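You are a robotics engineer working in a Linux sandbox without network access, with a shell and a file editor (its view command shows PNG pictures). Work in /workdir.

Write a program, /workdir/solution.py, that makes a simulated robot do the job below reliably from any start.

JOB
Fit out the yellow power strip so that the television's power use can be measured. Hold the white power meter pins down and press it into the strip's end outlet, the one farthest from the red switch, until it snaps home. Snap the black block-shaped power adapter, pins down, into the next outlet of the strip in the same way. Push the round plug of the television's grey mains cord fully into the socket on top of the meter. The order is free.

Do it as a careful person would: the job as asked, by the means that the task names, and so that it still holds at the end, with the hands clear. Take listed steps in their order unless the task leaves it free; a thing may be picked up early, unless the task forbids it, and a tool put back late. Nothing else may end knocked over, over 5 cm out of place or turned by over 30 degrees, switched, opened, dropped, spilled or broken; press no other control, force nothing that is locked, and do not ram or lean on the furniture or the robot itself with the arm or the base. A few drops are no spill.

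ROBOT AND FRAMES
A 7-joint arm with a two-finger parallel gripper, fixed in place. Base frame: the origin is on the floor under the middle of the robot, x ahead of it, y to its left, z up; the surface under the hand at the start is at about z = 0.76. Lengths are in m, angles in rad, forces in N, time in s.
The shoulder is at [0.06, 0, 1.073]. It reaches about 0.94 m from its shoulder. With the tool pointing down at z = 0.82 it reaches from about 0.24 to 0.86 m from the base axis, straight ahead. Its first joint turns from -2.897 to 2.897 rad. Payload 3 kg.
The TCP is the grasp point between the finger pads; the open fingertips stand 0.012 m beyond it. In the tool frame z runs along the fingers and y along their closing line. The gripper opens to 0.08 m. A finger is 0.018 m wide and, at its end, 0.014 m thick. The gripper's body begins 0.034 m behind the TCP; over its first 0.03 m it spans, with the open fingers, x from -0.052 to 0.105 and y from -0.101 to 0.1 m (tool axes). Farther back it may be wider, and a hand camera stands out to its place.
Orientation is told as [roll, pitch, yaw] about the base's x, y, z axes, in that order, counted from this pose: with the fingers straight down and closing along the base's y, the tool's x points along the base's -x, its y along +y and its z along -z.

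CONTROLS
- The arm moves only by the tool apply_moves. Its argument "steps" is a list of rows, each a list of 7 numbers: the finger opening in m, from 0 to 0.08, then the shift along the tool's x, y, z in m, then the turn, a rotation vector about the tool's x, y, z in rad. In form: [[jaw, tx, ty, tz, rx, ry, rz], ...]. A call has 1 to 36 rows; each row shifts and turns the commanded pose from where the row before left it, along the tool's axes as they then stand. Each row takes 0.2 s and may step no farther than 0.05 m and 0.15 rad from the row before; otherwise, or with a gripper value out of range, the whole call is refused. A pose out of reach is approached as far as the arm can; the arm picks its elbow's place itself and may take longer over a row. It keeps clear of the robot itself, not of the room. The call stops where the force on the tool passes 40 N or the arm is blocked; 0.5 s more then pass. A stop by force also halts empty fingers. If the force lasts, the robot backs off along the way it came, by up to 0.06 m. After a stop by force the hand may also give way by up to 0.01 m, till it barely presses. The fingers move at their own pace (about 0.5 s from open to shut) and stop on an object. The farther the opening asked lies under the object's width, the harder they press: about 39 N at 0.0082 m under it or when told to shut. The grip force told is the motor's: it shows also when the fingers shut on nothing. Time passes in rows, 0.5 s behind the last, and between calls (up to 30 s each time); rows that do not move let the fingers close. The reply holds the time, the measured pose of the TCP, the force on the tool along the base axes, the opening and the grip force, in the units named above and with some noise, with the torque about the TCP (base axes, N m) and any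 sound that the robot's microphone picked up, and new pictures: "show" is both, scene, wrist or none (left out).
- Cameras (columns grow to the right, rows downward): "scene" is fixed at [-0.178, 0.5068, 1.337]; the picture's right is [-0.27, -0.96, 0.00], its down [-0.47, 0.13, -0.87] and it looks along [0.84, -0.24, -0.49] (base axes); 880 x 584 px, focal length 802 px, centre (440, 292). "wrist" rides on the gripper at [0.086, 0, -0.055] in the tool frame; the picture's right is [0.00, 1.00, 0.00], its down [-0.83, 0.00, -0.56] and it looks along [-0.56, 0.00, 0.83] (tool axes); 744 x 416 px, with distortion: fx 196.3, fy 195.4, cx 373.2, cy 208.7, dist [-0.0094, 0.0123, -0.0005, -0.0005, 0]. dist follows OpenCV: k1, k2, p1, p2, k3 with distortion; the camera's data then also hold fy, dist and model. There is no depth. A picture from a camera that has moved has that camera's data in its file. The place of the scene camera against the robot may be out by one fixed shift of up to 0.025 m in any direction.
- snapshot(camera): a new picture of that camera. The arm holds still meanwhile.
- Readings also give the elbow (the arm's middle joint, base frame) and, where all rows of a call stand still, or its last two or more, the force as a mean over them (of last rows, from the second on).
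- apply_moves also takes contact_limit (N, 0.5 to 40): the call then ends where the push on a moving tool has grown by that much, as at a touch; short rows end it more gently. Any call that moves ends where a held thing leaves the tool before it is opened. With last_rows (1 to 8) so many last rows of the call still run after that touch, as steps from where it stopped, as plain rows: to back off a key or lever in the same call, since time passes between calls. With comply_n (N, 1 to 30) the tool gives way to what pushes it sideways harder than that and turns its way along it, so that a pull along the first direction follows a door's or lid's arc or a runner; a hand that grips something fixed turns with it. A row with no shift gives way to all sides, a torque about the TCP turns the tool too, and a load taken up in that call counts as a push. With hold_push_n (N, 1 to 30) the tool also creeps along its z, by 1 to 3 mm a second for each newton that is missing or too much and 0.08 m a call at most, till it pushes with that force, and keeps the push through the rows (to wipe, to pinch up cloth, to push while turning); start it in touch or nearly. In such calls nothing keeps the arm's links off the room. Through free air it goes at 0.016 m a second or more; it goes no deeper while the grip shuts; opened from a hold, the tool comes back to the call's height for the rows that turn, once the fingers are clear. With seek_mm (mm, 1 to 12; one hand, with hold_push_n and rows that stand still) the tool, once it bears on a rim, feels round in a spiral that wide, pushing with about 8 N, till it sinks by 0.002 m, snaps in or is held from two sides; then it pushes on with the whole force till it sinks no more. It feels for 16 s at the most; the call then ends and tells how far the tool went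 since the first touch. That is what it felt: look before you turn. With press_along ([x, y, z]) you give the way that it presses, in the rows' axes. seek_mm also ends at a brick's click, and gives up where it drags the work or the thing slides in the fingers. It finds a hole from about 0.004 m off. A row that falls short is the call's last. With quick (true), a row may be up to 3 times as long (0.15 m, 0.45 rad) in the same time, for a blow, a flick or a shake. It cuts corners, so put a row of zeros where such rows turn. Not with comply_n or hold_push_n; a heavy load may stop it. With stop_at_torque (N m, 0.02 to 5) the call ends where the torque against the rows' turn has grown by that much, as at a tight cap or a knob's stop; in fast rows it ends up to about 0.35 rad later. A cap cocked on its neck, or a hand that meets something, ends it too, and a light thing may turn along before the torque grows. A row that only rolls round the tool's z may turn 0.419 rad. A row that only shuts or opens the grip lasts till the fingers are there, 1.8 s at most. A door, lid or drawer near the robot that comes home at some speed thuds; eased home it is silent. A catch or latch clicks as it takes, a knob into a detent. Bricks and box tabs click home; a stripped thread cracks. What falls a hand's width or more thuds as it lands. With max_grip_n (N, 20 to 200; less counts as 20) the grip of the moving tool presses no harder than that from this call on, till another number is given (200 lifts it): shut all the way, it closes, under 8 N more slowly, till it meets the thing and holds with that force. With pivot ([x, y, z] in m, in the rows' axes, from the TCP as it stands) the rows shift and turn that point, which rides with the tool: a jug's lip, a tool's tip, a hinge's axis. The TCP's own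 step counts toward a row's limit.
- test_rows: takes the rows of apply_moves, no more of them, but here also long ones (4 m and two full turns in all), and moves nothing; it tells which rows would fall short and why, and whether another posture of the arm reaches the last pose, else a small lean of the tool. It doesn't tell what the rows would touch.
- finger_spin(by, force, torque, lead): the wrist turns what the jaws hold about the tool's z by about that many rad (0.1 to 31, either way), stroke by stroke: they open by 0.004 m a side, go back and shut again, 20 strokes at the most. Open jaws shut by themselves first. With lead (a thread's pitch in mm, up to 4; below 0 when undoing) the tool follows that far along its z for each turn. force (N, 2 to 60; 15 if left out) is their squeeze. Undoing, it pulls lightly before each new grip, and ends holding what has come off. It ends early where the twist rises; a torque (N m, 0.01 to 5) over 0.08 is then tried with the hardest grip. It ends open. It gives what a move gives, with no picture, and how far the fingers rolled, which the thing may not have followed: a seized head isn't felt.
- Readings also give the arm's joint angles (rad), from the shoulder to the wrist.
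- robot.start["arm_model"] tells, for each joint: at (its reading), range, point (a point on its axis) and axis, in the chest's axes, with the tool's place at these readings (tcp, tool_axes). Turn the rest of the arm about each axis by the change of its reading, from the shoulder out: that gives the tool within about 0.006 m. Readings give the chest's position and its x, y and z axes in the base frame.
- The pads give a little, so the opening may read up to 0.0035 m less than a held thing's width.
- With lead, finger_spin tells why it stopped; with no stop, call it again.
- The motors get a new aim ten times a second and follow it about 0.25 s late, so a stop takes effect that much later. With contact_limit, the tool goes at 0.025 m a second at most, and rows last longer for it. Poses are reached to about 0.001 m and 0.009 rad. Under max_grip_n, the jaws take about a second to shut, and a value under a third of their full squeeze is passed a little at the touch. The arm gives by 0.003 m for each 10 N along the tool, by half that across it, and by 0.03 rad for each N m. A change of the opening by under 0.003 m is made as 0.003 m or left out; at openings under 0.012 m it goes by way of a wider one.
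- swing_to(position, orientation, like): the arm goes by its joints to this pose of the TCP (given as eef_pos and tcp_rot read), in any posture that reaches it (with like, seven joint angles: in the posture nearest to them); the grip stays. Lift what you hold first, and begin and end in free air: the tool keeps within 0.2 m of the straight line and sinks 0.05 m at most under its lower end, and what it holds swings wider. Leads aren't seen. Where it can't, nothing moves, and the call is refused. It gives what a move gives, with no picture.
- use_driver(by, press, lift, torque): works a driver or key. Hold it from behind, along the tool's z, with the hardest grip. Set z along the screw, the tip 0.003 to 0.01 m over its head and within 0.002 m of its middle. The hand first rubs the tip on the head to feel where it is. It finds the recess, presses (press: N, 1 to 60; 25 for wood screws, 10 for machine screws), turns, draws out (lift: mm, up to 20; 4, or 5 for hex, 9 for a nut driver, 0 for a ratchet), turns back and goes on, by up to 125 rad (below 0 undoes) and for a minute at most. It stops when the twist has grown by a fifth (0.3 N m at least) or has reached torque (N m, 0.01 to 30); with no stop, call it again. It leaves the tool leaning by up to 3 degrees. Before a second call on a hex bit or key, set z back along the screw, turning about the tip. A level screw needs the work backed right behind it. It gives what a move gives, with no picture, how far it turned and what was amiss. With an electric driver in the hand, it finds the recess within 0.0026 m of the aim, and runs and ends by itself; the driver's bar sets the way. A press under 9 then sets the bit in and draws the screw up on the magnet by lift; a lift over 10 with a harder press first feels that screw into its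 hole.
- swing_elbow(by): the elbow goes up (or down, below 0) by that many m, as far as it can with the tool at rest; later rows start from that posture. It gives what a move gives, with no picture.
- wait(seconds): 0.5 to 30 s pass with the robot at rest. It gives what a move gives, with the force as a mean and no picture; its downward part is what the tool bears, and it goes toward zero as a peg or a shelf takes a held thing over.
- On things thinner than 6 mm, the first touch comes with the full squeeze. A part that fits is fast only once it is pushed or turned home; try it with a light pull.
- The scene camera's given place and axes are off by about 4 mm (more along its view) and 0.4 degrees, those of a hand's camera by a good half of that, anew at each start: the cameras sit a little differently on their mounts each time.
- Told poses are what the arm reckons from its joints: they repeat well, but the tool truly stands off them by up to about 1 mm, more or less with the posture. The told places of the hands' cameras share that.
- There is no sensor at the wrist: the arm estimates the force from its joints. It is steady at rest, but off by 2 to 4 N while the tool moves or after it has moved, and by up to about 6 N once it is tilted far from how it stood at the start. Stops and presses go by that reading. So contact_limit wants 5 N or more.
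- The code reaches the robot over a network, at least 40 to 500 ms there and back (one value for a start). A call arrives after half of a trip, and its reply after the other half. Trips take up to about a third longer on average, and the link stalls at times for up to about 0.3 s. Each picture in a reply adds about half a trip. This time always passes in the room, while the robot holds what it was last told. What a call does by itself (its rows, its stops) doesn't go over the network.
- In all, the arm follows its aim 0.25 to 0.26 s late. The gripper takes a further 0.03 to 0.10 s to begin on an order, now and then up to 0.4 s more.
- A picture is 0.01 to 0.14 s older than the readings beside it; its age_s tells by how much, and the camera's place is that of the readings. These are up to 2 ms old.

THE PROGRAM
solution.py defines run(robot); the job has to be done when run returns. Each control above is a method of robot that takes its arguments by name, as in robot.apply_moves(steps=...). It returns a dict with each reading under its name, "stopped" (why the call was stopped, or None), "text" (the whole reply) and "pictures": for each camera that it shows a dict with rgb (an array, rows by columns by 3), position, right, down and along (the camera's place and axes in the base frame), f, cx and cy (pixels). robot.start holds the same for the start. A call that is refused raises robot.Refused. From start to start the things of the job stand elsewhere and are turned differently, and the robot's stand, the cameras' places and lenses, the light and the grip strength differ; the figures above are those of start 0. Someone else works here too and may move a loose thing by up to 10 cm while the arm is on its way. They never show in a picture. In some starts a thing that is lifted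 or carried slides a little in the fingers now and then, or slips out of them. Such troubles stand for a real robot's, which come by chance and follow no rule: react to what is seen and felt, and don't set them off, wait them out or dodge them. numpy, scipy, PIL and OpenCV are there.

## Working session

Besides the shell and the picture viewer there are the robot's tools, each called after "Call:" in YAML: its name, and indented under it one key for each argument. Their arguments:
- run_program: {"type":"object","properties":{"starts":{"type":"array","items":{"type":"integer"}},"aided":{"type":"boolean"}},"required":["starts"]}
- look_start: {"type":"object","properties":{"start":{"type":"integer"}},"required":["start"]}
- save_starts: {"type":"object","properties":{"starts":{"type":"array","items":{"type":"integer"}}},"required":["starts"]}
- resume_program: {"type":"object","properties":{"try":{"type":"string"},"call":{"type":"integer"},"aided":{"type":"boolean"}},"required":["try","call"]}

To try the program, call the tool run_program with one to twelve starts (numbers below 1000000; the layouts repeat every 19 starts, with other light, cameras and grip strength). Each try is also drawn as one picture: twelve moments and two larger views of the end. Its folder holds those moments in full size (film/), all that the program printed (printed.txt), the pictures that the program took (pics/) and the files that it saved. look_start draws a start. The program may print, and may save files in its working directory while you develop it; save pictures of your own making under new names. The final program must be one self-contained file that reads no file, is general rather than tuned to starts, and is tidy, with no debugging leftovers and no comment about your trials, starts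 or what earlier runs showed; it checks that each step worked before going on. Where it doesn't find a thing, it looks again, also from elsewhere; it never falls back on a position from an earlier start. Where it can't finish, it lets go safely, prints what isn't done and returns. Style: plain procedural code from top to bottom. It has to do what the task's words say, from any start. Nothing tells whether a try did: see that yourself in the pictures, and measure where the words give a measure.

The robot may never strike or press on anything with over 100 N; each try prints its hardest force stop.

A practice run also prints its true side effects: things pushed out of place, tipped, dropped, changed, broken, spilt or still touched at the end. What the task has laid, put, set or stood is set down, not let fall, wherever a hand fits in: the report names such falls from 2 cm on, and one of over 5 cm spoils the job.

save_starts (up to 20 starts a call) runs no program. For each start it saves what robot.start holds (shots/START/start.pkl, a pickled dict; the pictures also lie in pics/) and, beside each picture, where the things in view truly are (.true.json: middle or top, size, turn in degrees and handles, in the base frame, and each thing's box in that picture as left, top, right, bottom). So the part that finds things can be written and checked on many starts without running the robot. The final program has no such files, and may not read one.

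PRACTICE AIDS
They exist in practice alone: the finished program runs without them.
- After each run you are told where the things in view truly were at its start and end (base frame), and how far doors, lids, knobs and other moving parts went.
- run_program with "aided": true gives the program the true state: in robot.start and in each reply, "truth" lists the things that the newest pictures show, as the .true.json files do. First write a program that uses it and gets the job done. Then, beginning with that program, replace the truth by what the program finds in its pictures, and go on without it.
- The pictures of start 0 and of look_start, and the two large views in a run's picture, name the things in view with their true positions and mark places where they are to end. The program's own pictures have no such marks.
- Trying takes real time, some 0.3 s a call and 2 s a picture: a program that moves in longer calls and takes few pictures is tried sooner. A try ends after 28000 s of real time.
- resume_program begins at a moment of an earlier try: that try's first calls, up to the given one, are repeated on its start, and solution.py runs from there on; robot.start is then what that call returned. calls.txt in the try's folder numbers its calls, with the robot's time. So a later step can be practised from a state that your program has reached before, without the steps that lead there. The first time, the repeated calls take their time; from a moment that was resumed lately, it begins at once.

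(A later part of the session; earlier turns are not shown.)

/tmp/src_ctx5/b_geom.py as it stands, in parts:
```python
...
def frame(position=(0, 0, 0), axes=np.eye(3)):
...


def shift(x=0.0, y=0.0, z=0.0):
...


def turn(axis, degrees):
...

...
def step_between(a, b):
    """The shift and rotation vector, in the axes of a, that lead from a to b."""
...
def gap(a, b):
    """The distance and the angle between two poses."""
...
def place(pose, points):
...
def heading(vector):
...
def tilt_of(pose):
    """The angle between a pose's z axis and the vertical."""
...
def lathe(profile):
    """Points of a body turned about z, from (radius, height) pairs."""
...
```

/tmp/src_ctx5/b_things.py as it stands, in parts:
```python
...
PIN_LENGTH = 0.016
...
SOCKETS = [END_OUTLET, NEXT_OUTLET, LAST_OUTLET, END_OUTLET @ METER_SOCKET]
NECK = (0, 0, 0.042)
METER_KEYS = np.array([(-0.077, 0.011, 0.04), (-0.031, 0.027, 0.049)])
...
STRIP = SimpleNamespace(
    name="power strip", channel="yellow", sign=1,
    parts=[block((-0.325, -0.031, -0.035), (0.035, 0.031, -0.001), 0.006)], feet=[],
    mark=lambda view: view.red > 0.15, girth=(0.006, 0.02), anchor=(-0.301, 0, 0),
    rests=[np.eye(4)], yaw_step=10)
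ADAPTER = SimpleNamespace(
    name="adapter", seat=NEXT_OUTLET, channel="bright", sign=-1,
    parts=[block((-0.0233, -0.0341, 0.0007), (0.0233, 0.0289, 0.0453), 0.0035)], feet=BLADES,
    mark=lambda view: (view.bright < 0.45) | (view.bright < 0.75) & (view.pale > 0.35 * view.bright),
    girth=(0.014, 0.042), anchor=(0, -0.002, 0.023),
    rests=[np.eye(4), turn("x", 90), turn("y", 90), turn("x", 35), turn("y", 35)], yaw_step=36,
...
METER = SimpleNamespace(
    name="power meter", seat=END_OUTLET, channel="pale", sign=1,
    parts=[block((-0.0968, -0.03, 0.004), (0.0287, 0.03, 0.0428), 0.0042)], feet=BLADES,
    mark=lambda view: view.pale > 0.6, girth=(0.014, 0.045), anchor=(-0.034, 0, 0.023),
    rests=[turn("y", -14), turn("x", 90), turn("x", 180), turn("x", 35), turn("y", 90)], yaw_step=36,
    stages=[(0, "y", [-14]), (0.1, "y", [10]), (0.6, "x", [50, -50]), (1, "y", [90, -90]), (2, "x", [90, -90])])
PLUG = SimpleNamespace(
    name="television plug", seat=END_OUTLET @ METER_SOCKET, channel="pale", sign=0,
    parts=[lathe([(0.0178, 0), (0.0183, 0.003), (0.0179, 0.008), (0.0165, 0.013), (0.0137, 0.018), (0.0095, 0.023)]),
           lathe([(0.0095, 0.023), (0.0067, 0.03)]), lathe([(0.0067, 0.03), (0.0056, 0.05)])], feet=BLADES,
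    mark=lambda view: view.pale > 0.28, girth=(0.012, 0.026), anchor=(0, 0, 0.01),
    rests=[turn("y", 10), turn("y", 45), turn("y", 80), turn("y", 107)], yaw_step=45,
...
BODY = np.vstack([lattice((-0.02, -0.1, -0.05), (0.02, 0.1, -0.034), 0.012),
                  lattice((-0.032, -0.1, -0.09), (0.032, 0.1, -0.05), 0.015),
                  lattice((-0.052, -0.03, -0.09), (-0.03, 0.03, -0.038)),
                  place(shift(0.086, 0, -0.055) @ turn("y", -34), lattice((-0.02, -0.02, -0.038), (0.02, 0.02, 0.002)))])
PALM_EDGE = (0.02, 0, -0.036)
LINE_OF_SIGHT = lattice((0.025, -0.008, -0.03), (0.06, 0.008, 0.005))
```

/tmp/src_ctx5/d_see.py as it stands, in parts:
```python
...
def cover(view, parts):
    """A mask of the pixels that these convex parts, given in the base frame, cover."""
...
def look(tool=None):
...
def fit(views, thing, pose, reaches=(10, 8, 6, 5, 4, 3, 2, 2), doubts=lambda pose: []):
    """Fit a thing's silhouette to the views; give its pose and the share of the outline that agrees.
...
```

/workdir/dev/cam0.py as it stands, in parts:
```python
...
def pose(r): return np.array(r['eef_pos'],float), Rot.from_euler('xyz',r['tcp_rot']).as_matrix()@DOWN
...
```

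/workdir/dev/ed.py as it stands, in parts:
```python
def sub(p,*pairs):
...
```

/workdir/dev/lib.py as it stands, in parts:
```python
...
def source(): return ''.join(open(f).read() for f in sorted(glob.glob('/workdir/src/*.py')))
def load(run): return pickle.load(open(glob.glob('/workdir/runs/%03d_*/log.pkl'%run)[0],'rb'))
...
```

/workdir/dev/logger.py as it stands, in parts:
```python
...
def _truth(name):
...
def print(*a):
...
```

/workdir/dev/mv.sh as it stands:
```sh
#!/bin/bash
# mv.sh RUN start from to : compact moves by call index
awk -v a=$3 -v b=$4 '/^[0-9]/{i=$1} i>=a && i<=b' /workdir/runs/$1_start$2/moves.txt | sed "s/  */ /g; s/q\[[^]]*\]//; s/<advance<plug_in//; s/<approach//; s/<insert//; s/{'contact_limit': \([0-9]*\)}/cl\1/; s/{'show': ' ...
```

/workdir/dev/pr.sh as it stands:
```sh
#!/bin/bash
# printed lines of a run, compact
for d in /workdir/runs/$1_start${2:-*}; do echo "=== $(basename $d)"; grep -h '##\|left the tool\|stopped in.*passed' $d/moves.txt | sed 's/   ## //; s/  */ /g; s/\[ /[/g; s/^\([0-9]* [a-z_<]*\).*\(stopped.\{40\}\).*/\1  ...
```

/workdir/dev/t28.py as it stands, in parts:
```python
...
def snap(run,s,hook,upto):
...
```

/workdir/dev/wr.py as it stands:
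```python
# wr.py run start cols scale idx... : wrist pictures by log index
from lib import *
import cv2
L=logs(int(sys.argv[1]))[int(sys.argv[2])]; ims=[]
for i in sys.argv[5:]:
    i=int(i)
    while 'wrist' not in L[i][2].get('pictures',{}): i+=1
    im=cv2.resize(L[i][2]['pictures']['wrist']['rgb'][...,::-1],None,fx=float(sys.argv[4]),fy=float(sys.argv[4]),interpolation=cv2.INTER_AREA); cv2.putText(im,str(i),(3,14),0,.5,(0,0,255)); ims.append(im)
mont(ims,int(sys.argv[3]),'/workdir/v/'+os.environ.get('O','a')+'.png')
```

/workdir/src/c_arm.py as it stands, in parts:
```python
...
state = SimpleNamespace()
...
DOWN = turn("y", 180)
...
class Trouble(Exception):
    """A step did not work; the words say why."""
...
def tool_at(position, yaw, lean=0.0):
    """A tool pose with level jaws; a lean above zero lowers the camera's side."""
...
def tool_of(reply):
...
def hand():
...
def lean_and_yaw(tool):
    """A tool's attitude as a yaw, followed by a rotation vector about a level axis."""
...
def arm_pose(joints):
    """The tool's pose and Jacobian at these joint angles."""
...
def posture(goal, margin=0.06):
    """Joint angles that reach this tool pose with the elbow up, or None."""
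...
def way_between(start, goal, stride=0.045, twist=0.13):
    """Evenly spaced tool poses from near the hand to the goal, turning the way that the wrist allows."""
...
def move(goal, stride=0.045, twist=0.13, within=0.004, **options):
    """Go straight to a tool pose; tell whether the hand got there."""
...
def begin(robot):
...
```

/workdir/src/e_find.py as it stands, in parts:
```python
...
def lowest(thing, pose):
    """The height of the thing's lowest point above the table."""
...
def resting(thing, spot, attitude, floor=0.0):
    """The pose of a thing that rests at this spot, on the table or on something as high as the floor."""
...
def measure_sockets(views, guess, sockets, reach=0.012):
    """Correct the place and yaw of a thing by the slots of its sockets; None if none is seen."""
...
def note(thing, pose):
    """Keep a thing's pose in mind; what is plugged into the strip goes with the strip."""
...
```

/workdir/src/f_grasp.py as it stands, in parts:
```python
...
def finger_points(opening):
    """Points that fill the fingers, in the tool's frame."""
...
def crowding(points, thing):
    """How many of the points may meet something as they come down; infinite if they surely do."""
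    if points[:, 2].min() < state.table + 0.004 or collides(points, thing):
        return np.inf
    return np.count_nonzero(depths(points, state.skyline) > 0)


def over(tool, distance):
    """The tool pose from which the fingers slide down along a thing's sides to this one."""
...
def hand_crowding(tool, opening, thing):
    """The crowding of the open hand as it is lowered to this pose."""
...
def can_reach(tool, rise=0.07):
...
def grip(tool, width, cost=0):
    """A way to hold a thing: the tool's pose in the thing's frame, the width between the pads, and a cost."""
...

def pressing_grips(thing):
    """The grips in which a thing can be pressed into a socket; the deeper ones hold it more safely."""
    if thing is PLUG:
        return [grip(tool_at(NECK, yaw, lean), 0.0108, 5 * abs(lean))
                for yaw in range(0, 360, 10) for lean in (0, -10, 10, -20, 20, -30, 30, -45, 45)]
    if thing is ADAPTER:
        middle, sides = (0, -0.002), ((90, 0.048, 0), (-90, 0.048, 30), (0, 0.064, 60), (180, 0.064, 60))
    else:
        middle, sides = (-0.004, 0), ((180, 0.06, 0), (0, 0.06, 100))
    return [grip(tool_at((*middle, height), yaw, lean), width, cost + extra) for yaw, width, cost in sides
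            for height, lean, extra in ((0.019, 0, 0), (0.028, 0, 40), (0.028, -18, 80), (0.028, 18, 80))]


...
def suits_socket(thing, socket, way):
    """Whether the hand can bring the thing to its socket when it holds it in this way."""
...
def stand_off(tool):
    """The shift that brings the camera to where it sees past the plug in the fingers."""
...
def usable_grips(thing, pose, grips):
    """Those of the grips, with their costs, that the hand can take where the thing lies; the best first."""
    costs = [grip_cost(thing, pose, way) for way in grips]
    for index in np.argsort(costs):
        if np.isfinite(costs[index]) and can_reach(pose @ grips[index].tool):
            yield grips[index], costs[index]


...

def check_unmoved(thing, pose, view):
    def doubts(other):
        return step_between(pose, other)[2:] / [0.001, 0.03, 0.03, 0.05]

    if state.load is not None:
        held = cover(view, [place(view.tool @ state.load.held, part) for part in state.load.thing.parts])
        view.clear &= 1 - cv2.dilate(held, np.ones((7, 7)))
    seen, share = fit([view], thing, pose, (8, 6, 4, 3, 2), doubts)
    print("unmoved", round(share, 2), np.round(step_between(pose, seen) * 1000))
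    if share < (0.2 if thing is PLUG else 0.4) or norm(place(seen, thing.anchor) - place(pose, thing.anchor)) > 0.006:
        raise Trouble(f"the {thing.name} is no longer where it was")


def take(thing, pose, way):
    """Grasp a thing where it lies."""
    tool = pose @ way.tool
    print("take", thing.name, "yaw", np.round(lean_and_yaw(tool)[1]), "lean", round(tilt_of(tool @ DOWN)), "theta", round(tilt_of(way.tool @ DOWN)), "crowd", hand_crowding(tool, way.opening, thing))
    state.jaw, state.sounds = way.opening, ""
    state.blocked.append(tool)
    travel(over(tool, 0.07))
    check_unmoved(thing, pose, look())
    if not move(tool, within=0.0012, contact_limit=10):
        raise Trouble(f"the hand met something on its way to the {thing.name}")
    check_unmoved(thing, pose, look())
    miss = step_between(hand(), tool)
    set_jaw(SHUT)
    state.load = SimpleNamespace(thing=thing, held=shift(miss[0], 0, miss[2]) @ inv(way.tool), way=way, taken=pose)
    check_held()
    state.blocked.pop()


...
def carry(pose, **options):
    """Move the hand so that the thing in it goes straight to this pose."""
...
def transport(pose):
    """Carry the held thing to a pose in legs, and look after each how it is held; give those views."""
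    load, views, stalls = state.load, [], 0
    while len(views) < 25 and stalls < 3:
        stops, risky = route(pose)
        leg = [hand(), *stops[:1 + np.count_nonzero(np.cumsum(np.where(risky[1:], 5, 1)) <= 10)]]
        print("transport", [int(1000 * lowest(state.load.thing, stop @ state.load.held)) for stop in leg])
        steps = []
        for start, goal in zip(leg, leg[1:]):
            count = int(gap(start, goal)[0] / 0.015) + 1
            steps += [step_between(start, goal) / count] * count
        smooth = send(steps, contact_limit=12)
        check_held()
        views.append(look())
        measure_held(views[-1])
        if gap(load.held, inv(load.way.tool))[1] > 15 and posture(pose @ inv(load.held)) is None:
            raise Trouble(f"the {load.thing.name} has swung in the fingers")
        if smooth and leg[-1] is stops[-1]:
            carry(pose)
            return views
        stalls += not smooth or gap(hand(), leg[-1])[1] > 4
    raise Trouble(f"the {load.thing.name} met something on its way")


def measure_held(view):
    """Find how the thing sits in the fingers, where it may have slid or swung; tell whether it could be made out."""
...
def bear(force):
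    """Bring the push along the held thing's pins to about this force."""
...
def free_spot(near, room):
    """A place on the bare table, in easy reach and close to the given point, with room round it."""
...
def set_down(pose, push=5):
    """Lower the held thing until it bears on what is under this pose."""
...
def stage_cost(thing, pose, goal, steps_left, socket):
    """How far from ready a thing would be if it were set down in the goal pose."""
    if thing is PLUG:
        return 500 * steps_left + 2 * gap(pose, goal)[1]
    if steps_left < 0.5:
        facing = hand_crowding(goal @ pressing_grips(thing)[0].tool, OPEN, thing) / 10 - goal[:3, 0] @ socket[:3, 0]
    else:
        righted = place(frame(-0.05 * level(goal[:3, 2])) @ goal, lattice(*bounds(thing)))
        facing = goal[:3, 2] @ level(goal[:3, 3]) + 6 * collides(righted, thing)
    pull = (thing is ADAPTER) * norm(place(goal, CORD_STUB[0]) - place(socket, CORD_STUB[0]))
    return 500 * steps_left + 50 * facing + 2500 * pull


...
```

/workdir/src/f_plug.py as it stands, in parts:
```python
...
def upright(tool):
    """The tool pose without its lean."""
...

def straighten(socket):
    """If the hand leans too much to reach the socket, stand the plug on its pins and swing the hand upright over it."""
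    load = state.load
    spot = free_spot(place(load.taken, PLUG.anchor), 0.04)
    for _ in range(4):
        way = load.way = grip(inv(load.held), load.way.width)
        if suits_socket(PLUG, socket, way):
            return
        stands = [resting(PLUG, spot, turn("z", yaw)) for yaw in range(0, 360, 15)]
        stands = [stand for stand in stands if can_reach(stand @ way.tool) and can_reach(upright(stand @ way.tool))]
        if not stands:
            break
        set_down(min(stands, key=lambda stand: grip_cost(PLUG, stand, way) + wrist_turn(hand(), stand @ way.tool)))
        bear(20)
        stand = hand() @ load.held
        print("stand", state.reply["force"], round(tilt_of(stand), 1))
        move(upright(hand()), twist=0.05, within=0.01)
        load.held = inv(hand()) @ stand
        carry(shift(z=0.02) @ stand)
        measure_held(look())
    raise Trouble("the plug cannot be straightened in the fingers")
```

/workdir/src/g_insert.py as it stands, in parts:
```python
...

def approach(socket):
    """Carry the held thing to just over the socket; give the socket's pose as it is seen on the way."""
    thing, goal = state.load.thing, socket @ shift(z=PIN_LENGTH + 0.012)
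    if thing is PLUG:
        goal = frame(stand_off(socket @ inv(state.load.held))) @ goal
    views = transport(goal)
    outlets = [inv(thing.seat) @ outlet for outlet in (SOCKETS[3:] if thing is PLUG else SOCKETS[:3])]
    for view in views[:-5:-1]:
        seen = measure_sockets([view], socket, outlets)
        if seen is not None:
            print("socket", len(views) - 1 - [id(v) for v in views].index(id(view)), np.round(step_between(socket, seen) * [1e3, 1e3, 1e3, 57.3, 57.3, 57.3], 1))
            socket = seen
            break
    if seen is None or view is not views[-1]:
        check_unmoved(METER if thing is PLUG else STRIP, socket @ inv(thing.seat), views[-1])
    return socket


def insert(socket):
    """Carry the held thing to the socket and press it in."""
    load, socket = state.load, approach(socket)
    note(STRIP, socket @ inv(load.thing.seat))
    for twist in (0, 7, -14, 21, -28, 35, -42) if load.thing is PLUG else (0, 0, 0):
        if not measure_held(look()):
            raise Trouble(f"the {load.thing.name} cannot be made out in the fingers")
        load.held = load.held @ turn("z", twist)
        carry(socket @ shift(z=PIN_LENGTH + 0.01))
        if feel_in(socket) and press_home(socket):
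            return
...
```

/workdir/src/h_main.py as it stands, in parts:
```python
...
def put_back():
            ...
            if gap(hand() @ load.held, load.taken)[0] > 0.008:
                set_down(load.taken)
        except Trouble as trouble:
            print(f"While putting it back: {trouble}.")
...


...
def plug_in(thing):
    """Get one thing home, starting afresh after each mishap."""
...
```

View /workdir/v/a.png

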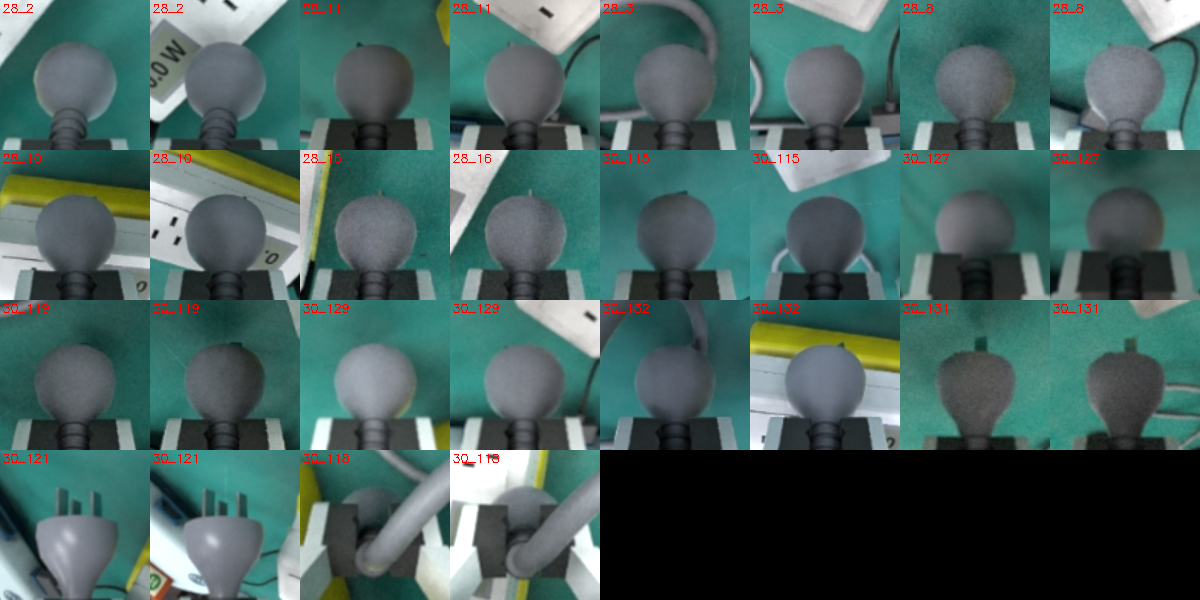

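```bash
cd /workdir; cat > dev/t43.py <<'E'
from lib import *
exec(source())
def setup(run,s):
    L=pickle.load(open('/workdir/runs/%03d_start%d/log.pkl'%(run,s),'rb')); state.model=L[0][2]['arm_model']; state.chest=L[0][2]['chest position']; state.table=.76
    return L
def ik(goal):
    low,high=np.transpose(state.model['range'])+[[.06],[-.06]]; rng=np.random.default_rng(0); out=[]
    for _ in range(12):
        q0=np.clip([np.arctan2(goal[1,3],goal[0,3]),.5,0,1.6,0,1,rng.uniform(-3,3)]+rng.normal(0,.3,7),low+.01,high-.01)
        r=least_squares(lambda q:np.r_[step_between(arm_pose(q)[0],goal),.003*q[2]],q0,bounds=(low,high))
        out.append((norm(r.fun[:6]),r.x))
    return min(out,key=lambda o:o[0]+.001*abs(o[1][2]))
L=setup(30,114); print(np.array(state.model['range']).T)
t=tool_of(L[227][2]); print(L[227][2]['joint angles'],posture(t))
for a in (-20,-15,-10,10,15,20):
    g=t@turn('y',a); print(a,round(tilt_of(g@DOWN)),posture(g),ik(g))
L=setup(30,118)
print([ (i,w) for i,(w,k,r) in enumerate(L) if 'put_back' in w])
E
python3 dev/t43.py; grep -n -B6 'out of reach' runs/030_start118/moves.txt | cut -c1-200
```

```text
[[-2.8623 -1.7279 -2.8623  0.1047 -2.8623 -0.576  -3.6477]
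 [ 2.8623  1.7279  2.8623  3.0369  2.8623  3.1241  2.0769]]
[1.115, 0.873, -0.707, 2.051, -0.771, -0.417, -2.019] [ 0.7527  0.7374 -0.1044  2.1291  0.3176 -0.363  -3.2658]
-20 17 [ 0.5542  0.6582 -0.0094  2.0031 -0.3661  0.1999 -2.7225] (np.float64(1.0489601441856029e-10), array([ 0.5433,  0.6585, -0.    ,  2.0016, -0.3873,  0.2023, -2.7068]))
-15 22 [ 0.5425  0.6649 -0.0329  2.0221 -0.6109  0.0889 -2.502 ] (np.float64(6.520889122008232e-11), array([ 0.5038,  0.6666,  0.    ,  2.0121, -0.6948,  0.1027, -2.4384]))
-10 27 [ 0.5424  0.6839 -0.085   1.9844 -1.0463  0.007  -2.09  ] (np.float64(1.2053142127691237e-10), array([ 0.4585,  0.6861,  0.    ,  1.9628, -1.1764,  0.0497, -2.0007]))
10 47 None (np.float64(2.2040231460853374e-11), array([ 0.5455,  0.687 ,  0.    ,  1.8496, -2.7212,  0.2339, -0.3995]))
15 52 None (np.float64(5.893849199052453e-06), array([ 0.5095,  0.6707,  0.0531,  1.9109, -2.8023,  0.3679, -0.3384]))
20 57 None (np.float64(0.00011740505426283827), array([ 0.0934,  0.7289,  0.4685,  1.9939, -2.8023,  0.5748, -0.6032]))
[(224, 'move<put_back<plug_in')]
270-221 move<look_low<find_twist<g<advance {'contact_limit': 8} n2 | t381 p[0.5874, 0.2705, 0.8335] r[  -0.1  -24.9 -130. ] F[0.2, 0.1, -1.8] op0.08 q[ 0.48  0.68  0.05  1.67 -0.18  1.21 -3.39]  
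271-222 look<look_low<find_twist<g {'show': 'wrist'} n1 | t382 p[0.5874, 0.2705, 0.8336] r[  -0.2  -24.8 -130. ] F[0.2, 0.1, -1.9] op0.08 q[ 0.48  0.68  0.05  1.67 -0.18  1.21 -3.39]  
272-223 move<look_low<find_twist<g<advance {} n2 | t383 p[0.5869, 0.2701, 0.9026] r[   0.4  -25.  -130.2] F[0.6, 0.0, -2.4] op0.08 q[ 0.47  0.56  0.06  1.66 -0.19  1.33 -3.4 ]  
273-   ## twist 2 0.7 13.18 3.81 yaw -169
274-   ##   truth plug: dyaw 3 tilt 63/64 d [2. 1. 1.]
275-   ## take television plug yaw -124.0 lean 34 theta 30 crowd 0
276:   ## Starting afresh: a place is out of reach.
```

```bash
cd /workdir; cat dev/d6.py; cat dev/ed.py; cat dev/replay.py; W=150 dev/mv.sh 030 114 259 266; sed -n 262,266p runs/030_start114/calls.txt | cut -c1-150
```

```text
def run(robot):
    begin(robot); move(shift(z=0.08)@hand())
    plug_in(ADAPTER)
def sub(p,*pairs):
    p='/workdir/src/'+p; s=open(p).read()
    for a,b in pairs:
        if isinstance(a,tuple):
            i=s.index(a[0]); j=s.index(a[1],i) if a[1] else len(s); s=s[:i]+b+s[j:]
        else:
            assert a in s,a; s=s.replace(a,b)
    open(p,'w').write(s)
from lib import *
import cv2
class Stop(BaseException): pass
class Fake:
    class Refused(Exception): pass
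    def __init__(s,L): s.L=L; s.i=0; s.start=L[0][2]
    def _n(s,**k):
        s.i+=1
        if s.i>=len(s.L): raise Stop
        return s.L[s.i][2]
    apply_moves=swing_to=_n
def replay(run,start,hook,upto,patch=''):
    """replay with the run's own solution; stop on entering function hook after call index upto; gives globals and args"""
    d=glob.glob('/workdir/runs/%03d_start%d'%(run,start))[0]; src=open(d+"/solution.py").read().split("# ---- development harness")[0]
    G={'print':lambda *a:None}; exec(src,G); G.setdefault("set_printoptions",None); F=Fake(pickle.load(open(d+'/log.pkl','rb'))); f=G[hook]; box=[]
    def g(*a,**k):
        if F.i>=upto: box.append(a); raise Stop
        return f(*a,**k)
    G[hook]=g
    try: G['run'](F)
    except Stop: pass
    G[hook]=f; G['print']=print
    return G,box[0] if box else None,F
259 look<transport<set_down<put_back  n1 p[0.6311, 0.4093, 0.8215] r[ 33.8 9.2 -85. ] F[-1.1, -0.8, 0.8] op0.0109  
 ## held 0.85 [-0. -0.2 -4.3 0.3 3. -0.2]
 ## truth plug: dyaw -6 tilt 41/42 d [ 4. -2. -4.]
 ## While putting it back: the television plug has swung in the fingers.
260 move<put_back<plug_in cl5 n25 p[0.6306, 0.4105, 0.8087] r[ 34. 9.7 -84.9] F[-1.5, -2.0, 1.7] op0.0109  stopped in row 4: the force on the tool cha
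261 set_jaw<let_go<put_back<plug_in  n4 p[0.6309, 0.4102, 0.8088] r[ 34. 9.7 -84.9] F[-0.3, -1.8, -0.3] op0.0347  
262 move<let_go<put_back<plug_in  n4 p[0.5925, 0.4102, 0.867] r[ 34. 9.7 -85. ] F[0.2, -0.1, 0.2] op0.0347  
263 set_jaw<put_back<plug_in  n4 p[0.5926, 0.4105, 0.8668] r[ 34. 9.7 -84.9] F[0.0, 0.2, 0.2] op0.0347  
264 move<put_back<plug_in  n4 p[0.5543, 0.4115, 0.9255] r[ 34. 9.7 -84.9] F[0.0, -1.1, -0.2] op0.0347  
265 move<travel<look<inspect_strip<inspect_strip  n2 p[0.5547, 0.412, 1.0109] r[ 34.1 9.8 -84.8] F[-1.3, -0.3, -1.9] op0.0798  
266 travel<look<inspect_strip<inspect_strip<inspect<find  n0 p[0.502, 0.5658, 1.011] r[ -0.1 20.1 -141.8] F[-0.1, -1.1, -1.1] op0.0798  
262 532.7 s apply_moves
263 534.4 s apply_moves
264 536.0 s apply_moves
265 537.9 s apply_moves
266 545.0 s swing_to
```

```bash
cd /workdir; cp -r src /tmp/src_ctx6; python3 - <<'E'
import sys; sys.path.insert(0,'dev')
from ed import sub
sub('f_grasp.py',
(('def check_unmoved(','def take('),'''def stands_at(thing, pose, view):
    """Whether a view shows the thing at this pose."""
    def doubts(other):
        return step_between(pose, other)[2:] / [0.001, 0.03, 0.03, 0.05]

    if state.load is not None:
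        held = cover(view, [place(view.tool @ state.load.held, part) for part in state.load.thing.parts])
        view = SimpleNamespace(**vars(view))
        view.clear = view.clear & (1 - cv2.dilate(held, np.ones((7, 7))))
    seen, share = fit([view], thing, pose, (8, 6, 4, 3, 2), doubts)
    print("unmoved", round(share, 2), np.round(step_between(pose, seen) * 1000))
    return share > (0.2 if thing is PLUG else 0.4) and norm(place(seen, thing.anchor) - place(pose, thing.anchor)) < 0.006


def check_unmoved(thing, pose, view):
    if not stands_at(thing, pose, view):
        raise Trouble(f"the {thing.name} is no longer where it was")


'''),
('can_reach(pose @ grips[index].tool):','can_reach(pose @ grips[index].tool, 0.2):'),
('''    if not move(tool, within=0.0012, contact_limit=10):''','''    if not move(tool, within=0.0012, contact_limit=10) and gap(hand(), tool)[0] > 0.002:'''),
('state.table + 0.004 or collides','state.table + (0.0015 if thing is PLUG else 0.004) or collides'),
('''        return [grip(tool_at(NECK, yaw, lean), 0.0108, 5 * abs(lean))
                for yaw in range(0, 360, 10) for lean in (0, -10, 10, -20, 20, -30, 30, -45, 45)]
''','''        along = [tool_at(NECK, 0, lean) for lean in (0, -10, 10, -20, 20, -30, 30, -45, 45)]
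        across = [tool_at(NECK, 0, lean) @ shift(z=-back) for lean in (-60, -75, -85) for back in (0, 0.004, 0.007, 0.009)]
        return [grip(turn("z", yaw) @ tool, 0.0108, 5 * tilt_of(tool @ DOWN) + 2e4 * norm(tool[:3, 3] - NECK))
                for yaw in range(0, 360, 10) for tool in along + across]
'''),
('''    load, views, stalls = state.load, [], 0
''','''    load, first, views, stalls = state.load, state.load.held, [], 0
'''),
('gap(load.held, inv(load.way.tool))[1] > 15','gap(load.held, first)[1] > 15'),
)
sub('g_insert.py',(('def approach(','    for twist in'),'''def sight_socket(views, socket):
    """The socket's pose by the newest view that shows its slots, as long as the last view bears that out."""
    thing = state.load.thing
    base, outlets = (METER, SOCKETS[3:]) if thing is PLUG else (STRIP, SOCKETS[:3])
    for index, (view, reach) in enumerate(product(views[:-5:-1], (0.012, 0.045))):
        seen = measure_sockets([view], socket, [inv(thing.seat) @ outlet for outlet in outlets], reach)
        if seen is not None and (index == 0 or stands_at(base, seen @ inv(thing.seat), views[-1])):
            print("socket", index, np.round(step_between(socket, seen) * [1e3, 1e3, 1e3, 57.3, 57.3, 57.3], 1))
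            return seen
    check_unmoved(base, socket @ inv(thing.seat), views[-1])
    return socket


def approach(socket):
    """Carry the held thing to just over the socket, following that if it has been moved; give the socket's pose."""
    load = state.load
    for _ in range(3):
        aside = stand_off(socket @ inv(load.held)) * (load.thing is PLUG)
        expected, socket = socket, sight_socket(transport(frame(aside) @ socket @ shift(z=PIN_LENGTH + 0.012)), socket)
        note(STRIP, socket @ inv(load.thing.seat))
        if gap(expected, socket)[0] < 0.012:
            return socket
    raise Trouble("the socket does not stay in its place")


def insert(socket):
    """Carry the held thing to the socket and press it in."""
    load, socket = state.load, approach(socket)
'''))
sub('h_main.py',('''                set_down(load.taken)
''','''                as_taken = load.taken @ load.way.tool @ load.held
                as_taken = shift(z=lowest(load.thing, load.taken) - lowest(load.thing, as_taken)) @ as_taken
                set_down(load.taken if can_reach(load.taken @ inv(load.held)) else as_taken)
'''))
sub('b_things.py',('PALM_EDGE =','WRIST = lathe([(0.06, -0.13), (0.06, -0.17), (0.07, -0.21), (0.07, -0.25), (0.07, -0.29)])\nPALM_EDGE ='))
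sub('f_plug.py',(('def straighten(',None),'''def stand_cost(stand):
    """How awkward it is to stand the held plug up in this pose and swing the hand upright over it."""
    tool = stand @ inv(state.load.held)
    joints = [posture(tool), posture(over(tool, 0.03)), posture(upright(tool))]
    if any(angles is None for angles in joints):
        return np.inf
    travel = norm(joints[0] - state.reply["joint angles"]) + norm(joints[0] - joints[2])
    return 5 * crowding(place(tool, np.vstack([BODY, WRIST])), PLUG) + gap(hand(), tool)[1] + 30 * travel


def straighten(socket):
    """If the hand leans too much for the socket, stand the plug on its pins and swing the hand upright over it."""
    load = state.load
    spot = free_spot(place(load.taken, PLUG.anchor), 0.06)
    for _ in range(4):
        load.way = grip(inv(load.held), load.way.width)
        if tilt_of(load.way.tool @ DOWN) < 55 and suits_socket(PLUG, socket, load.way):
            return
        stand = min((resting(PLUG, spot, turn("z", yaw)) for yaw in range(0, 360, 15)), key=stand_cost)
        print("stand", stand_cost(stand), np.round(spot, 3), lean_and_yaw(stand @ load.way.tool))
        if np.isinf(stand_cost(stand)):
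            break
        set_down(stand)
        stand = hand() @ load.held
        for tool in way_between(hand(), upright(hand()), twist=0.3)[1:]:
            bear(20)
            neck = place(load.held, NECK)
            move(frame(place(hand(), neck) - place(tool, neck)) @ tool, twist=0.06, within=0.01)
            load.held = frame(neck - place(inv(hand()) @ stand, NECK)) @ inv(hand()) @ stand
            print("stood", state.reply["force"], state.reply["torque"], _truth("television plug")["tilt"])
        carry(shift(z=0.02) @ stand)
        measure_held(look())
    raise Trouble("the plug cannot be straightened in the fingers")


'''))
E
cat > dev/mkres.py <<'E'
# mkres.py run start call : dev script that resumes the plug step with the calibration of that try
from lib import *
run,s=int(sys.argv[1]),int(sys.argv[2])
L=pickle.load(open('/workdir/runs/%03d_start%d/log.pkl'%(run,s),'rb'))
m=[k['mount'] for w,k,r in L if 'mount' in k][0]
T=[x for w,k,r in L[:int(sys.argv[3])] for x in r.get('truth') or [] if x['name']=='power board'][-1]
import re
a=np.radians(T['yaw']); c=np.array(T['centre'][:2])+0.145*np.array([np.cos(a),np.sin(a)])
open('/workdir/dev/res.py','w').write('''
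def run(robot):
    global _CAP; _CAP=%s
    S=dict(robot.start); S.setdefault('arm_model',%r)
    robot.start=S
    begin(robot); state.mount=np.array(%r); state.table=0.7605; state.calibrated=True
    state.home=[ADAPTER,METER]; note(STRIP,shift(%f,%f,0.7955)@turn('z',%f))
    %s
    plug_in(PLUG); print('DONE',len(state.home))
'''%(sys.argv[4] if len(sys.argv)>4 else 200,L[0][2]['arm_model'],m.tolist(),c[0],c[1],T['yaw'],sys.argv[5] if len(sys.argv)>5 else ''))
E
python3 dev/mkres.py 30 114 264 130 "note(PLUG,shift(0.657,0.385,0.778)@turn('y',105))"; dev/build.sh dev/res.py
```

```text
(no output)
```

Call:
resume_program:
  try: "030_start114"
  call: 264
  aided: true

```text
start 114: the program ran to its end; ended at 822 s after 130 calls; force stops 0; side effects: none; picture: runs/031_start114/film.png
truly, at the start (base frame, m): second board outlet middle [0.493, 0.57, 0.794], turned -33.0 degrees; right board outlet middle [0.6, 0.5, 0.794], turned -33.0 degrees; television plug middle [0.626, 0.359, 0.783], turned 152.0 degrees; meter outlet middle [0.427, 0.336, 0.82], turned -52.0 degrees; meter reset key middle [0.416, 0.381, 0.81], slid to -0.0 (shut 0.0, open 0.001); power meter middle [0.409, 0.359, 0.782], turned -52.0 degrees; meter mode key middle [0.402, 0.4, 0.804], slid to -0.0 (shut 0.0, open 0.001); power adapter middle [0.379, 0.506, 0.791], turned -45.0 degrees; light pen plug middle [0.732, 0.168, 0.767], turned 45.0 degrees
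truly, at the end (base frame, m): television plug middle [0.521, 0.307, 0.775], turned 146.0 degrees; meter outlet middle [0.618, 0.522, 0.838], turned -28.0 degrees; meter mode key middle [0.568, 0.57, 0.84], slid to -0.0 (shut 0.0, open 0.001); power adapter middle [0.501, 0.581, 0.811], turned -28.0 degrees; meter reset key middle [0.589, 0.559, 0.84], slid to -0.0 (shut 0.0, open 0.001); power meter middle [0.586, 0.539, 0.809], turned -28.0 degrees; power board middle [0.488, 0.592, 0.777], turned -28.0 degrees; power board switch middle [0.35, 0.665, 0.796], turned to 12.0 degrees (shut -12.0, open 12.0); coiled av lead middle [0.444, 0.808, 0.806], turned -53.0 degrees; gamepad plug middle [0.756, 0.521, 0.791], turned -91.0 degrees; gamepad cord middle [0.772, 0.595, 0.767]; phono plug middle [0.719, 0.736, 0.765], turned -37.0 degrees; phono plug middle [0.731, 0.75, 0.765], turned -27.0 degrees; adapter cord middle [0.785, 0.703, 0.77]; short white lead middle [0.416, 0.888, 0.806]; coiled lead middle [0.502, 0.905, 0.808], turned -37.0 degrees
truly, parts that move: meter reset key slides from 0 (shut) to 1 (open) mm: -0 at the start, -0 to -0 on the way, -0 at the end; meter mode key slides from 0 (shut) to 1 (open) mm: -0 at the start, -0 to -0 on the way, -0 at the end; power board switch turns from -12 (shut) to 12 (open) degrees: 12 at the start, 12 to 12 on the way, 12 at the end; console power switch slides from 0 (shut) to 12 (open) mm: 12 at the start, 12 to 12 on the way, 12 at the end; console reset button slides from 0 (shut) to 3 (open) mm: -0 at the start, -0 to -0 on the way, -0 at the end; television remote power key slides from 0 (shut) to 1 (open) mm: -0 at the start, -0 to -0 on the way, -0 at the end; television remote source key slides from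 0 (shut) to 1 (open) mm: -0 at the start, -0 to -0 on the way, -0 at the end; television remote one key slides from 0 (shut) to 1 (open) mm: -0 at the start, -0 to -0 on the way, -0 at the end
CRASH s(steps=rows, **options)
                  ~~~~~~~~~~~~~~~~~~~~~~~^^^^^^^^^^^^^^^^^^^^^^^
  File "solution.py", line 1447, in call
    if len(s.log)>globals().get('_CAP',620): raise SystemError('dev cap')
                                             ^^^^^^^^^^^^^^^^^^^^^^^^^^^^
SystemError: dev cap
```

```bash
cd /workdir; dev/pr.sh 031 114 'signs\|depth' | cut -c1-150 | head -60
```

```text
=== 031_start114
inspect television plug 0.83 [0.657 0.385 0.778] 105 0.001
twist 2 0.7 12.69 4.15 yaw 149
 truth plug: dyaw 1 tilt 105/105 d [2. 0. 1.]
turn over 641 105 -> 45 [0.608 0.208 0.76 ] lean 35
take television plug yaw 55.0 lean 25 theta 80 crowd 4
unmoved 0.9 [0. -0. 0. 14. 9. -2.]
unmoved 0.47 [-1. -1. -1. -8. 19. 4.]
transport [0, 23, 23, 24, 21, 18, 15, 15, 16, 12, 11, 11]
held 0.7 [-0.2 0.3 0.6 -0.3 1.4 -3.5]
 truth plug: dyaw 97 tilt 67/69 d [1. 2. 0.]
transport [11, 10, 10, 10, 11, 10, 10, 10, 10]
held 0.78 [-0.3 0.2 0.2 -0.1 -1.9 1.6]
 truth plug: dyaw 101 tilt 43/43 d [2. 1. 0.]
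inspect television plug 0.88 [0.613 0.223 0.778] 105 0.0
turn over 620 105 -> 45 [0.521 0.332 0.76 ] lean 35
take television plug yaw 72.0 lean 25 theta 80 crowd 0
unmoved 0.82 [1. -0. -1. 2. 4. 2.]
unmoved 0.5 [-1. -0. 1. 19. -6. 11.]
transport [0, 21, 21, 18, 16, 12, 10, 11, 11, 11, 11, 11]
held 0.51 [0.3 -0.1 0.8 0. 2.7 -1.1]
 truth plug: dyaw 96 tilt 66/68 d [1. 2. -0.]
transport [11, 10, 10, 10, 10, 10, 10, 10]
held 0.55 [-0. 0.4 0. -0.5 -1.1 0.4]
 truth plug: dyaw 101 tilt 43/44 d [1. 2. 0.]
Traceback (most recent call last):
```

```bash
cd /workdir; cat > dev/t44.py <<'E'
from t28 import *
H,(thing,pose,socket)=snap(31,114,'choose_grip',0); globals().update(H)
print(tilt_of(pose),lowest(PLUG,pose),place(pose,NECK),state.table)
for w,c in islice(usable_grips(PLUG,pose,pressing_grips(PLUG)),12):
    u=grip(upright(w.tool),w.width)
    print(round(c),round(tilt_of(w.tool@DOWN)),round(tilt_of(pose@w.tool@DOWN)),hand_crowding(pose@w.tool,w.opening,PLUG),suits_socket(PLUG,socket,w),suits_socket(PLUG,socket,u),lean_and_yaw(socket@u.tool)[1])
E
python3 dev/t44.py; python3 dev/wr.py 31 114 2 0.9 32 36
```

```text
105.34959586525103 0.0005938457534393482 [0.6398 0.3595 0.7693] 0.7605
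```

View /workdir/v/a.png

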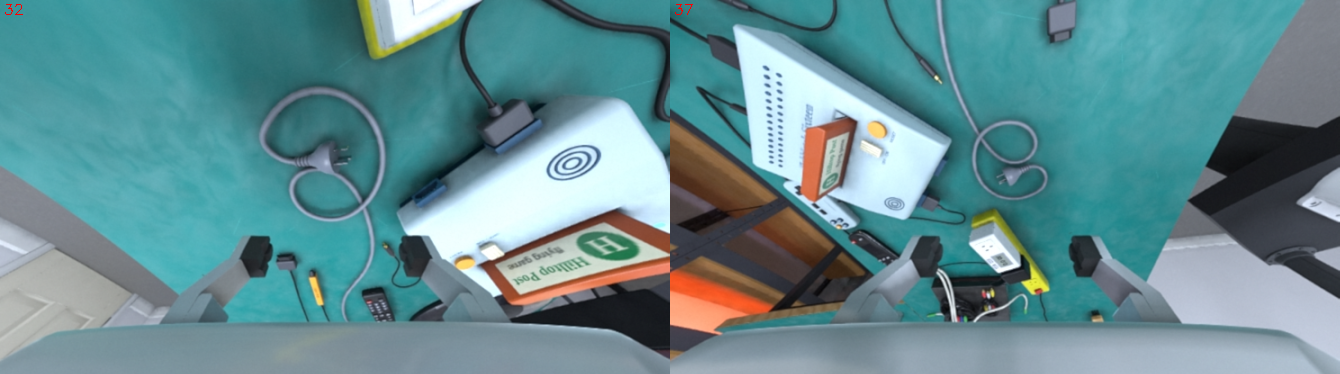

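```bash
cd /workdir; cat >> dev/t44.py <<'E'
for w in pressing_grips(PLUG):
    t=pose@w.tool
    if tilt_of(t@DOWN)<50 and abs(t[2,1])<0.1:
        print(round(w.cost),round(tilt_of(w.tool@DOWN)),'lean',round(tilt_of(t@DOWN)),'y',round(t[2,1],2),'fing',round(1e3*(place(t,finger_points(w.opening))[:,2].min()-state.table),1),'body',round(1e3*(place(t,BODY)[:,2].min()-state.table),1),hand_crowding(t,w.opening,PLUG),np.round(lean_and_yaw(t)[1]),posture(t),posture(over(t,.2)) is not None)
E
python3 dev/t44.py
```

```text
105.34959586525103 0.0005938457534393482 [0.6398 0.3595 0.7693] 0.7605
300 60 lean 46 y 0.1 fing -9.7 body -35.6 inf 54.0 [ 0.5158  0.7937  0.0488  1.7712  1.9415  0.3682 -2.2407] True
380 60 lean 46 y 0.1 fing -6.9 body -32.8 inf 54.0 [ 0.5141  0.7819  0.0475  1.7846  1.9418  0.3709 -2.2423] True
440 60 lean 46 y 0.1 fing -4.8 body -30.7 inf 54.0 [ 0.5128  0.7731  0.0465  1.7945  1.9419  0.3729 -2.2433] True
480 60 lean 46 y 0.1 fing -3.4 body -29.3 inf 54.0 [ 0.512   0.7673  0.0459  1.8011  1.9419  0.3742 -2.2439] True
375 75 lean 31 y 0.1 fing -9.5 body -8.0 inf 55.0 [ 0.5615  0.7917  0.034   1.7935  1.2363  0.2699 -1.5401] True
455 75 lean 31 y 0.1 fing -6.1 body -4.6 inf 55.0 [ 0.5602  0.7801  0.0331  1.8045  1.2352  0.2716 -1.5399] True
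515 75 lean 31 y 0.1 fing -3.5 body -2.0 inf 55.0 [ 0.5592  0.7714  0.0325  1.8128  1.2341  0.2729 -1.5396] True
555 75 lean 31 y 0.1 fing -1.8 body -0.3 inf 55.0 [ 0.5585  0.7656  0.0321  1.8182  1.2334  0.2738 -1.5393] True
425 85 lean 21 y 0.1 fing -8.9 body 11.0 inf 55.0 [ 0.5553  0.788   0.0132  1.7991  0.7082  0.3383 -1.0488] True
505 85 lean 21 y 0.1 fing -5.1 body 14.7 inf 55.0 [ 0.5537  0.777   0.0129  1.8078  0.7053  0.3407 -1.0471] True
565 85 lean 21 y 0.1 fing -2.3 body 17.5 inf 55.0 [ 0.5525  0.7688  0.0126  1.8144  0.703   0.3426 -1.0457] True
605 85 lean 21 y 0.1 fing -0.5 body 19.4 inf 55.0 [ 0.5517  0.7633  0.0125  1.8187  0.7015  0.3439 -1.0448] True
300 60 lean 46 y -0.07 fing -8.9 body -35.1 inf 55.0 [ 0.4913  0.8142  0.1102  1.7076  2.3012  0.2069 -2.6809] True
380 60 lean 46 y -0.07 fing -6.1 body -32.3 inf 55.0 [ 0.4921  0.8013  0.107   1.7229  2.3027  0.2108 -2.6809] True
440 60 lean 46 y -0.07 fing -4.0 body -30.2 inf 55.0 [ 0.4926  0.7917  0.1047  1.7344  2.3037  0.2137 -2.6808] True
480 60 lean 46 y -0.07 fing -2.6 body -28.8 inf 55.0 [ 0.4929  0.7853  0.1032  1.7419  2.3043  0.2156 -2.6807] True
375 75 lean 31 y -0.07 fing -8.8 body -7.5 inf 55.0 [ 0.571   0.8139  0.0981  1.7965  1.2694  0.0291 -1.5979] True
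455 75 lean 31 y -0.07 fing -5.3 body -4.1 inf 55.0 [ 0.5716  0.8016  0.0965  1.8082  1.2736  0.0307 -1.6007] True
515 75 lean 31 y -0.07 fing -2.7 body -1.5 inf 55.0 [ 0.5722  0.7924  0.0952  1.817   1.2763  0.0319 -1.6024] True
555 75 lean 31 y -0.07 fing -1.0 body 0.2 inf 55.0 [ 0.5725  0.7863  0.0943  1.8228  1.278   0.0327 -1.6034] True
425 85 lean 21 y -0.07 fing -8.1 body 11.6 inf 54.0 [ 0.5703  0.7844  0.0161  1.8778  0.365   0.1306 -0.7226] True
505 85 lean 21 y -0.07 fing -4.4 body 15.3 inf 54.0 [ 0.5703  0.7727  0.0156  1.8877  0.3645  0.1324 -0.7222] True
565 85 lean 21 y -0.07 fing -1.6 body 18.1 inf 54.0 [ 0.5702  0.7639  0.0152  1.895   0.364   0.1339 -0.7217] True
605 85 lean 21 y -0.07 fing 0.3 body 20.0 inf 54.0 [ 0.5702  0.7581  0.0149  1.8999  0.3635  0.1349 -0.7213] True
```

```bash
cd /workdir; python3 - <<'E'
import sys; sys.path.insert(0,'dev')
from ed import sub
sub('f_grasp.py',
(('def pressing_grips(','    if thing is ADAPTER:\n        middle'),'''def neck_grips(pose):
    """Grips on the plug's neck: along it, or with the fingertips across it if it lies too flat for that."""
    grips = [grip(tool_at(NECK, yaw, lean), NECK_WIDTH, 5 * abs(lean))
             for yaw in range(0, 360, 10) for lean in (0, -10, 10, -20, 20, -30, 30, -45, 45)]
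    for lean in (22, 12) if tilt_of(pose) > 70 else ():
        tool = tool_at(place(pose, NECK), heading(pose[:3, 2]) + 180, lean)
        too_low = state.table + 0.002 - place(tool, finger_points(NECK_WIDTH))[:, 2].min()
        grips.append(grip(inv(pose) @ tool @ shift(z=min(too_low / tool[2, 2], 0)), NECK_WIDTH, 600 - 5 * lean))
    return grips


def pressing_grips(thing, pose):
    """The grips in which a thing can be pressed into a socket; the deeper ones hold it more safely."""
    if thing is PLUG:
        return neck_grips(pose)
'''),
('pressing_grips(thing)[0]','pressing_grips(thing, goal)[0]'))
sub('h_main.py',('pressing_grips(thing)','pressing_grips(thing, pose)'),('pressing_grips(PLUG)','neck_grips(pose)'))
sub('b_things.py',('NECK = (0, 0, 0.042)','NECK, NECK_WIDTH = (0, 0, 0.042), 0.0108'))
E
sed -i 's/pressing_grips(PLUG)/neck_grips(pose)/' dev/t44.py; python3 dev/t44.py | cut -c1-150; dev/build.sh dev/res.py
```

```text
105.34959586525103 0.0005938457534393482 [0.6398 0.3595 0.7693] 0.7605
622 83 22 4 False False -102.40615631635977
659 93 12 3 False False -102.40615631635974
490 83 lean 22 y -0.0 fing 2.0 body 18.0 4 55.0 [ 0.5727  0.7611  0.0218  1.8654  0.6668  0.1965 -1.0052] True
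540 93 lean 12 y -0.0 fing 2.0 body 36.0 3 55.0 [ 0.5523  0.7706  0.0034  1.8008  0.211   0.3846 -0.5896] True
```

```bash
cd /workdir; python3 - <<'E'
import sys; sys.path.insert(0,'dev')
from ed import sub
sub('f_grasp.py',
('''    for lean in (22, 12) if tilt_of(pose) > 70 else ():
        tool = tool_at(place(pose, NECK), heading(pose[:3, 2]) + 180, lean)
''','''    for yaw, lean, cost in ((180, 22, 500), (180, 12, 550), (0, -40, 600)) if tilt_of(pose) > 70 else ():
        tool = tool_at(place(pose, NECK), heading(pose[:3, 2]) + yaw, lean)
'''),('NECK_WIDTH, 600 - 5 * lean)','NECK_WIDTH, cost)'))
sub('f_plug.py',(('def stand_cost(',None),'''def stand_cost(stand):
    """How awkward it is to stand the held plug up in this pose and swing the hand upright over it."""
    tool = stand @ inv(state.load.held)
    joints = [posture(tool), posture(over(tool, 0.03)), posture(upright(tool))]
    if any(angles is None for angles in joints):
        return np.inf
    effort = norm(joints[0] - state.reply["joint angles"]) + norm(joints[0] - joints[2])
    crowd = crowding(place(tool, np.vstack([BODY, WRIST])), PLUG)
    return 5 * crowd + gap(hand(), tool)[1] + 30 * effort + 10 * tilt_of(stand)


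def straighten(socket):
    """If the hand leans too much for the socket, press the plug onto the table and swing the hand upright over it."""
    load = state.load
    spot = free_spot(place(load.taken, PLUG.anchor), 0.06)
    for _ in range(4):
        load.way = grip(inv(load.held), NECK_WIDTH)
        if tilt_of(load.way.tool @ DOWN) < 55 and suits_socket(PLUG, socket, load.way):
            return
        facing = turn("z", heading(load.way.tool[:3, 2]))
        stand = min((resting(PLUG, spot, turn("z", yaw) @ facing @ turn("y", tilt) @ inv(facing))
                     for yaw in range(0, 360, 15) for tilt in (0, 7, 14)), key=stand_cost)
        print("stand", stand_cost(stand), np.round(spot, 3), lean_and_yaw(stand @ load.way.tool), tilt_of(stand))
        if np.isinf(stand_cost(stand)):
            break
        set_down(stand)
        stand = hand() @ load.held
        stand = shift(*place(stand, (0, 0, -PIN_LENGTH))) @ turn("z", lean_and_yaw(stand @ DOWN)[1]) @ shift(z=PIN_LENGTH)
        neck = place(load.held, NECK)
        for tool in way_between(hand(), upright(hand()), twist=0.3)[1:]:
            bear(25)
            over_pins = np.r_[place(stand, NECK)[:2], place(hand(), neck)[2]]
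            move(frame(over_pins - place(tool, neck)) @ tool, twist=0.06, within=0.01)
            load.held = frame(neck - place(inv(hand()) @ stand, NECK)) @ inv(hand()) @ stand
            print("stood", state.reply["force"], state.reply["torque"], _truth("television plug")["tilt"])
        carry(shift(z=0.02) @ stand)
        measure_held(look())
    raise Trouble("the plug cannot be straightened in the fingers")


'''))
E
python3 dev/t44.py | cut -c1-150 | head -4; dev/build.sh dev/res.py
```

```text
105.34959586525103 0.0005938457534393482 [0.6398 0.3595 0.7693] 0.7605
632 83 22 4 False False -102.40615631635977
669 93 12 3 False False -102.40615631635974
500 83 lean 22 y -0.0 fing 2.0 body 18.0 4 55.0 [ 0.5727  0.7611  0.0218  1.8654  0.6668  0.1965 -1.0052] True
```

Call:
resume_program:
  try: "030_start114"
  call: 264
  aided: true

```text
start 114: the program ran to its end; ended at 840 s after 130 calls; force stops 0; side effects: none; picture: runs/032_start114/film.png
truly, at the start (base frame, m): second board outlet middle [0.493, 0.57, 0.794], turned -33.0 degrees; right board outlet middle [0.6, 0.5, 0.794], turned -33.0 degrees; television plug middle [0.626, 0.359, 0.783], turned 152.0 degrees; meter outlet middle [0.427, 0.336, 0.82], turned -52.0 degrees; meter reset key middle [0.416, 0.381, 0.81], slid to -0.0 (shut 0.0, open 0.001); power meter middle [0.409, 0.359, 0.782], turned -52.0 degrees; meter mode key middle [0.402, 0.4, 0.804], slid to -0.0 (shut 0.0, open 0.001); power adapter middle [0.379, 0.506, 0.791], turned -45.0 degrees; light pen plug middle [0.732, 0.168, 0.767], turned 45.0 degrees
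truly, at the end (base frame, m): television plug middle [0.481, 0.391, 0.775], turned 106.0 degrees; meter outlet middle [0.619, 0.522, 0.838], turned -27.0 degrees; power adapter middle [0.502, 0.581, 0.811], turned -28.0 degrees; power meter middle [0.586, 0.539, 0.809], turned -27.0 degrees; meter mode key middle [0.568, 0.571, 0.84], slid to -0.0 (shut 0.0, open 0.001); meter reset key middle [0.59, 0.559, 0.84], slid to -0.0 (shut 0.0, open 0.001); power board middle [0.488, 0.592, 0.777], turned -28.0 degrees; gamepad plug middle [0.756, 0.521, 0.791], turned -91.0 degrees; gamepad cord middle [0.772, 0.595, 0.767]; light pen plug middle [0.732, 0.168, 0.767], turned 45.0 degrees; console power switch middle [0.862, 0.434, 0.832], slid to 0.012 (shut 0.0, open 0.012); coiled av lead middle [0.444, 0.808, 0.806], turned -53.0 degrees; phono plug middle [0.719, 0.736, 0.765], turned -37.0 degrees; television mains cord middle [0.831, 0.239, 0.774]; game cartridge middle [0.901, 0.474, 0.828], turned -91.0 degrees; sixteen-bit game console middle [0.891, 0.474, 0.794], turned -91.0 degrees
truly, parts that move: meter reset key slides from 0 (shut) to 1 (open) mm: -0 at the start, -0 to -0 on the way, -0 at the end; meter mode key slides from 0 (shut) to 1 (open) mm: -0 at the start, -0 to -0 on the way, -0 at the end; console reset button slides from 0 (shut) to 3 (open) mm: -0 at the start, -0 to -0 on the way, -0 at the end; console power switch slides from 0 (shut) to 12 (open) mm: 12 at the start, 12 to 12 on the way, 12 at the end; universal remote mute key slides from 0 (shut) to 1 (open) mm: -0 at the start, -0 to -0 on the way, -0 at the end; universal remote louder key slides from 0 (shut) to 1 (open) mm: -0 at the start, -0 to -0 on the way, -0 at the end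; power board switch turns from -12 (shut) to 12 (open) degrees: 12 at the start, 12 to 12 on the way, 12 at the end; universal remote right key slides from 0 (shut) to 1 (open) mm: -0 at the start, -0 to -0 on the way, -0 at the end
CRASH s(steps=rows, **options)
                  ~~~~~~~~~~~~~~~~~~~~~~~^^^^^^^^^^^^^^^^^^^^^^^
  File "solution.py", line 1460, in call
    if len(s.log)>globals().get('_CAP',620): raise SystemError('dev cap')
                                             ^^^^^^^^^^^^^^^^^^^^^^^^^^^^
SystemError: dev cap
```

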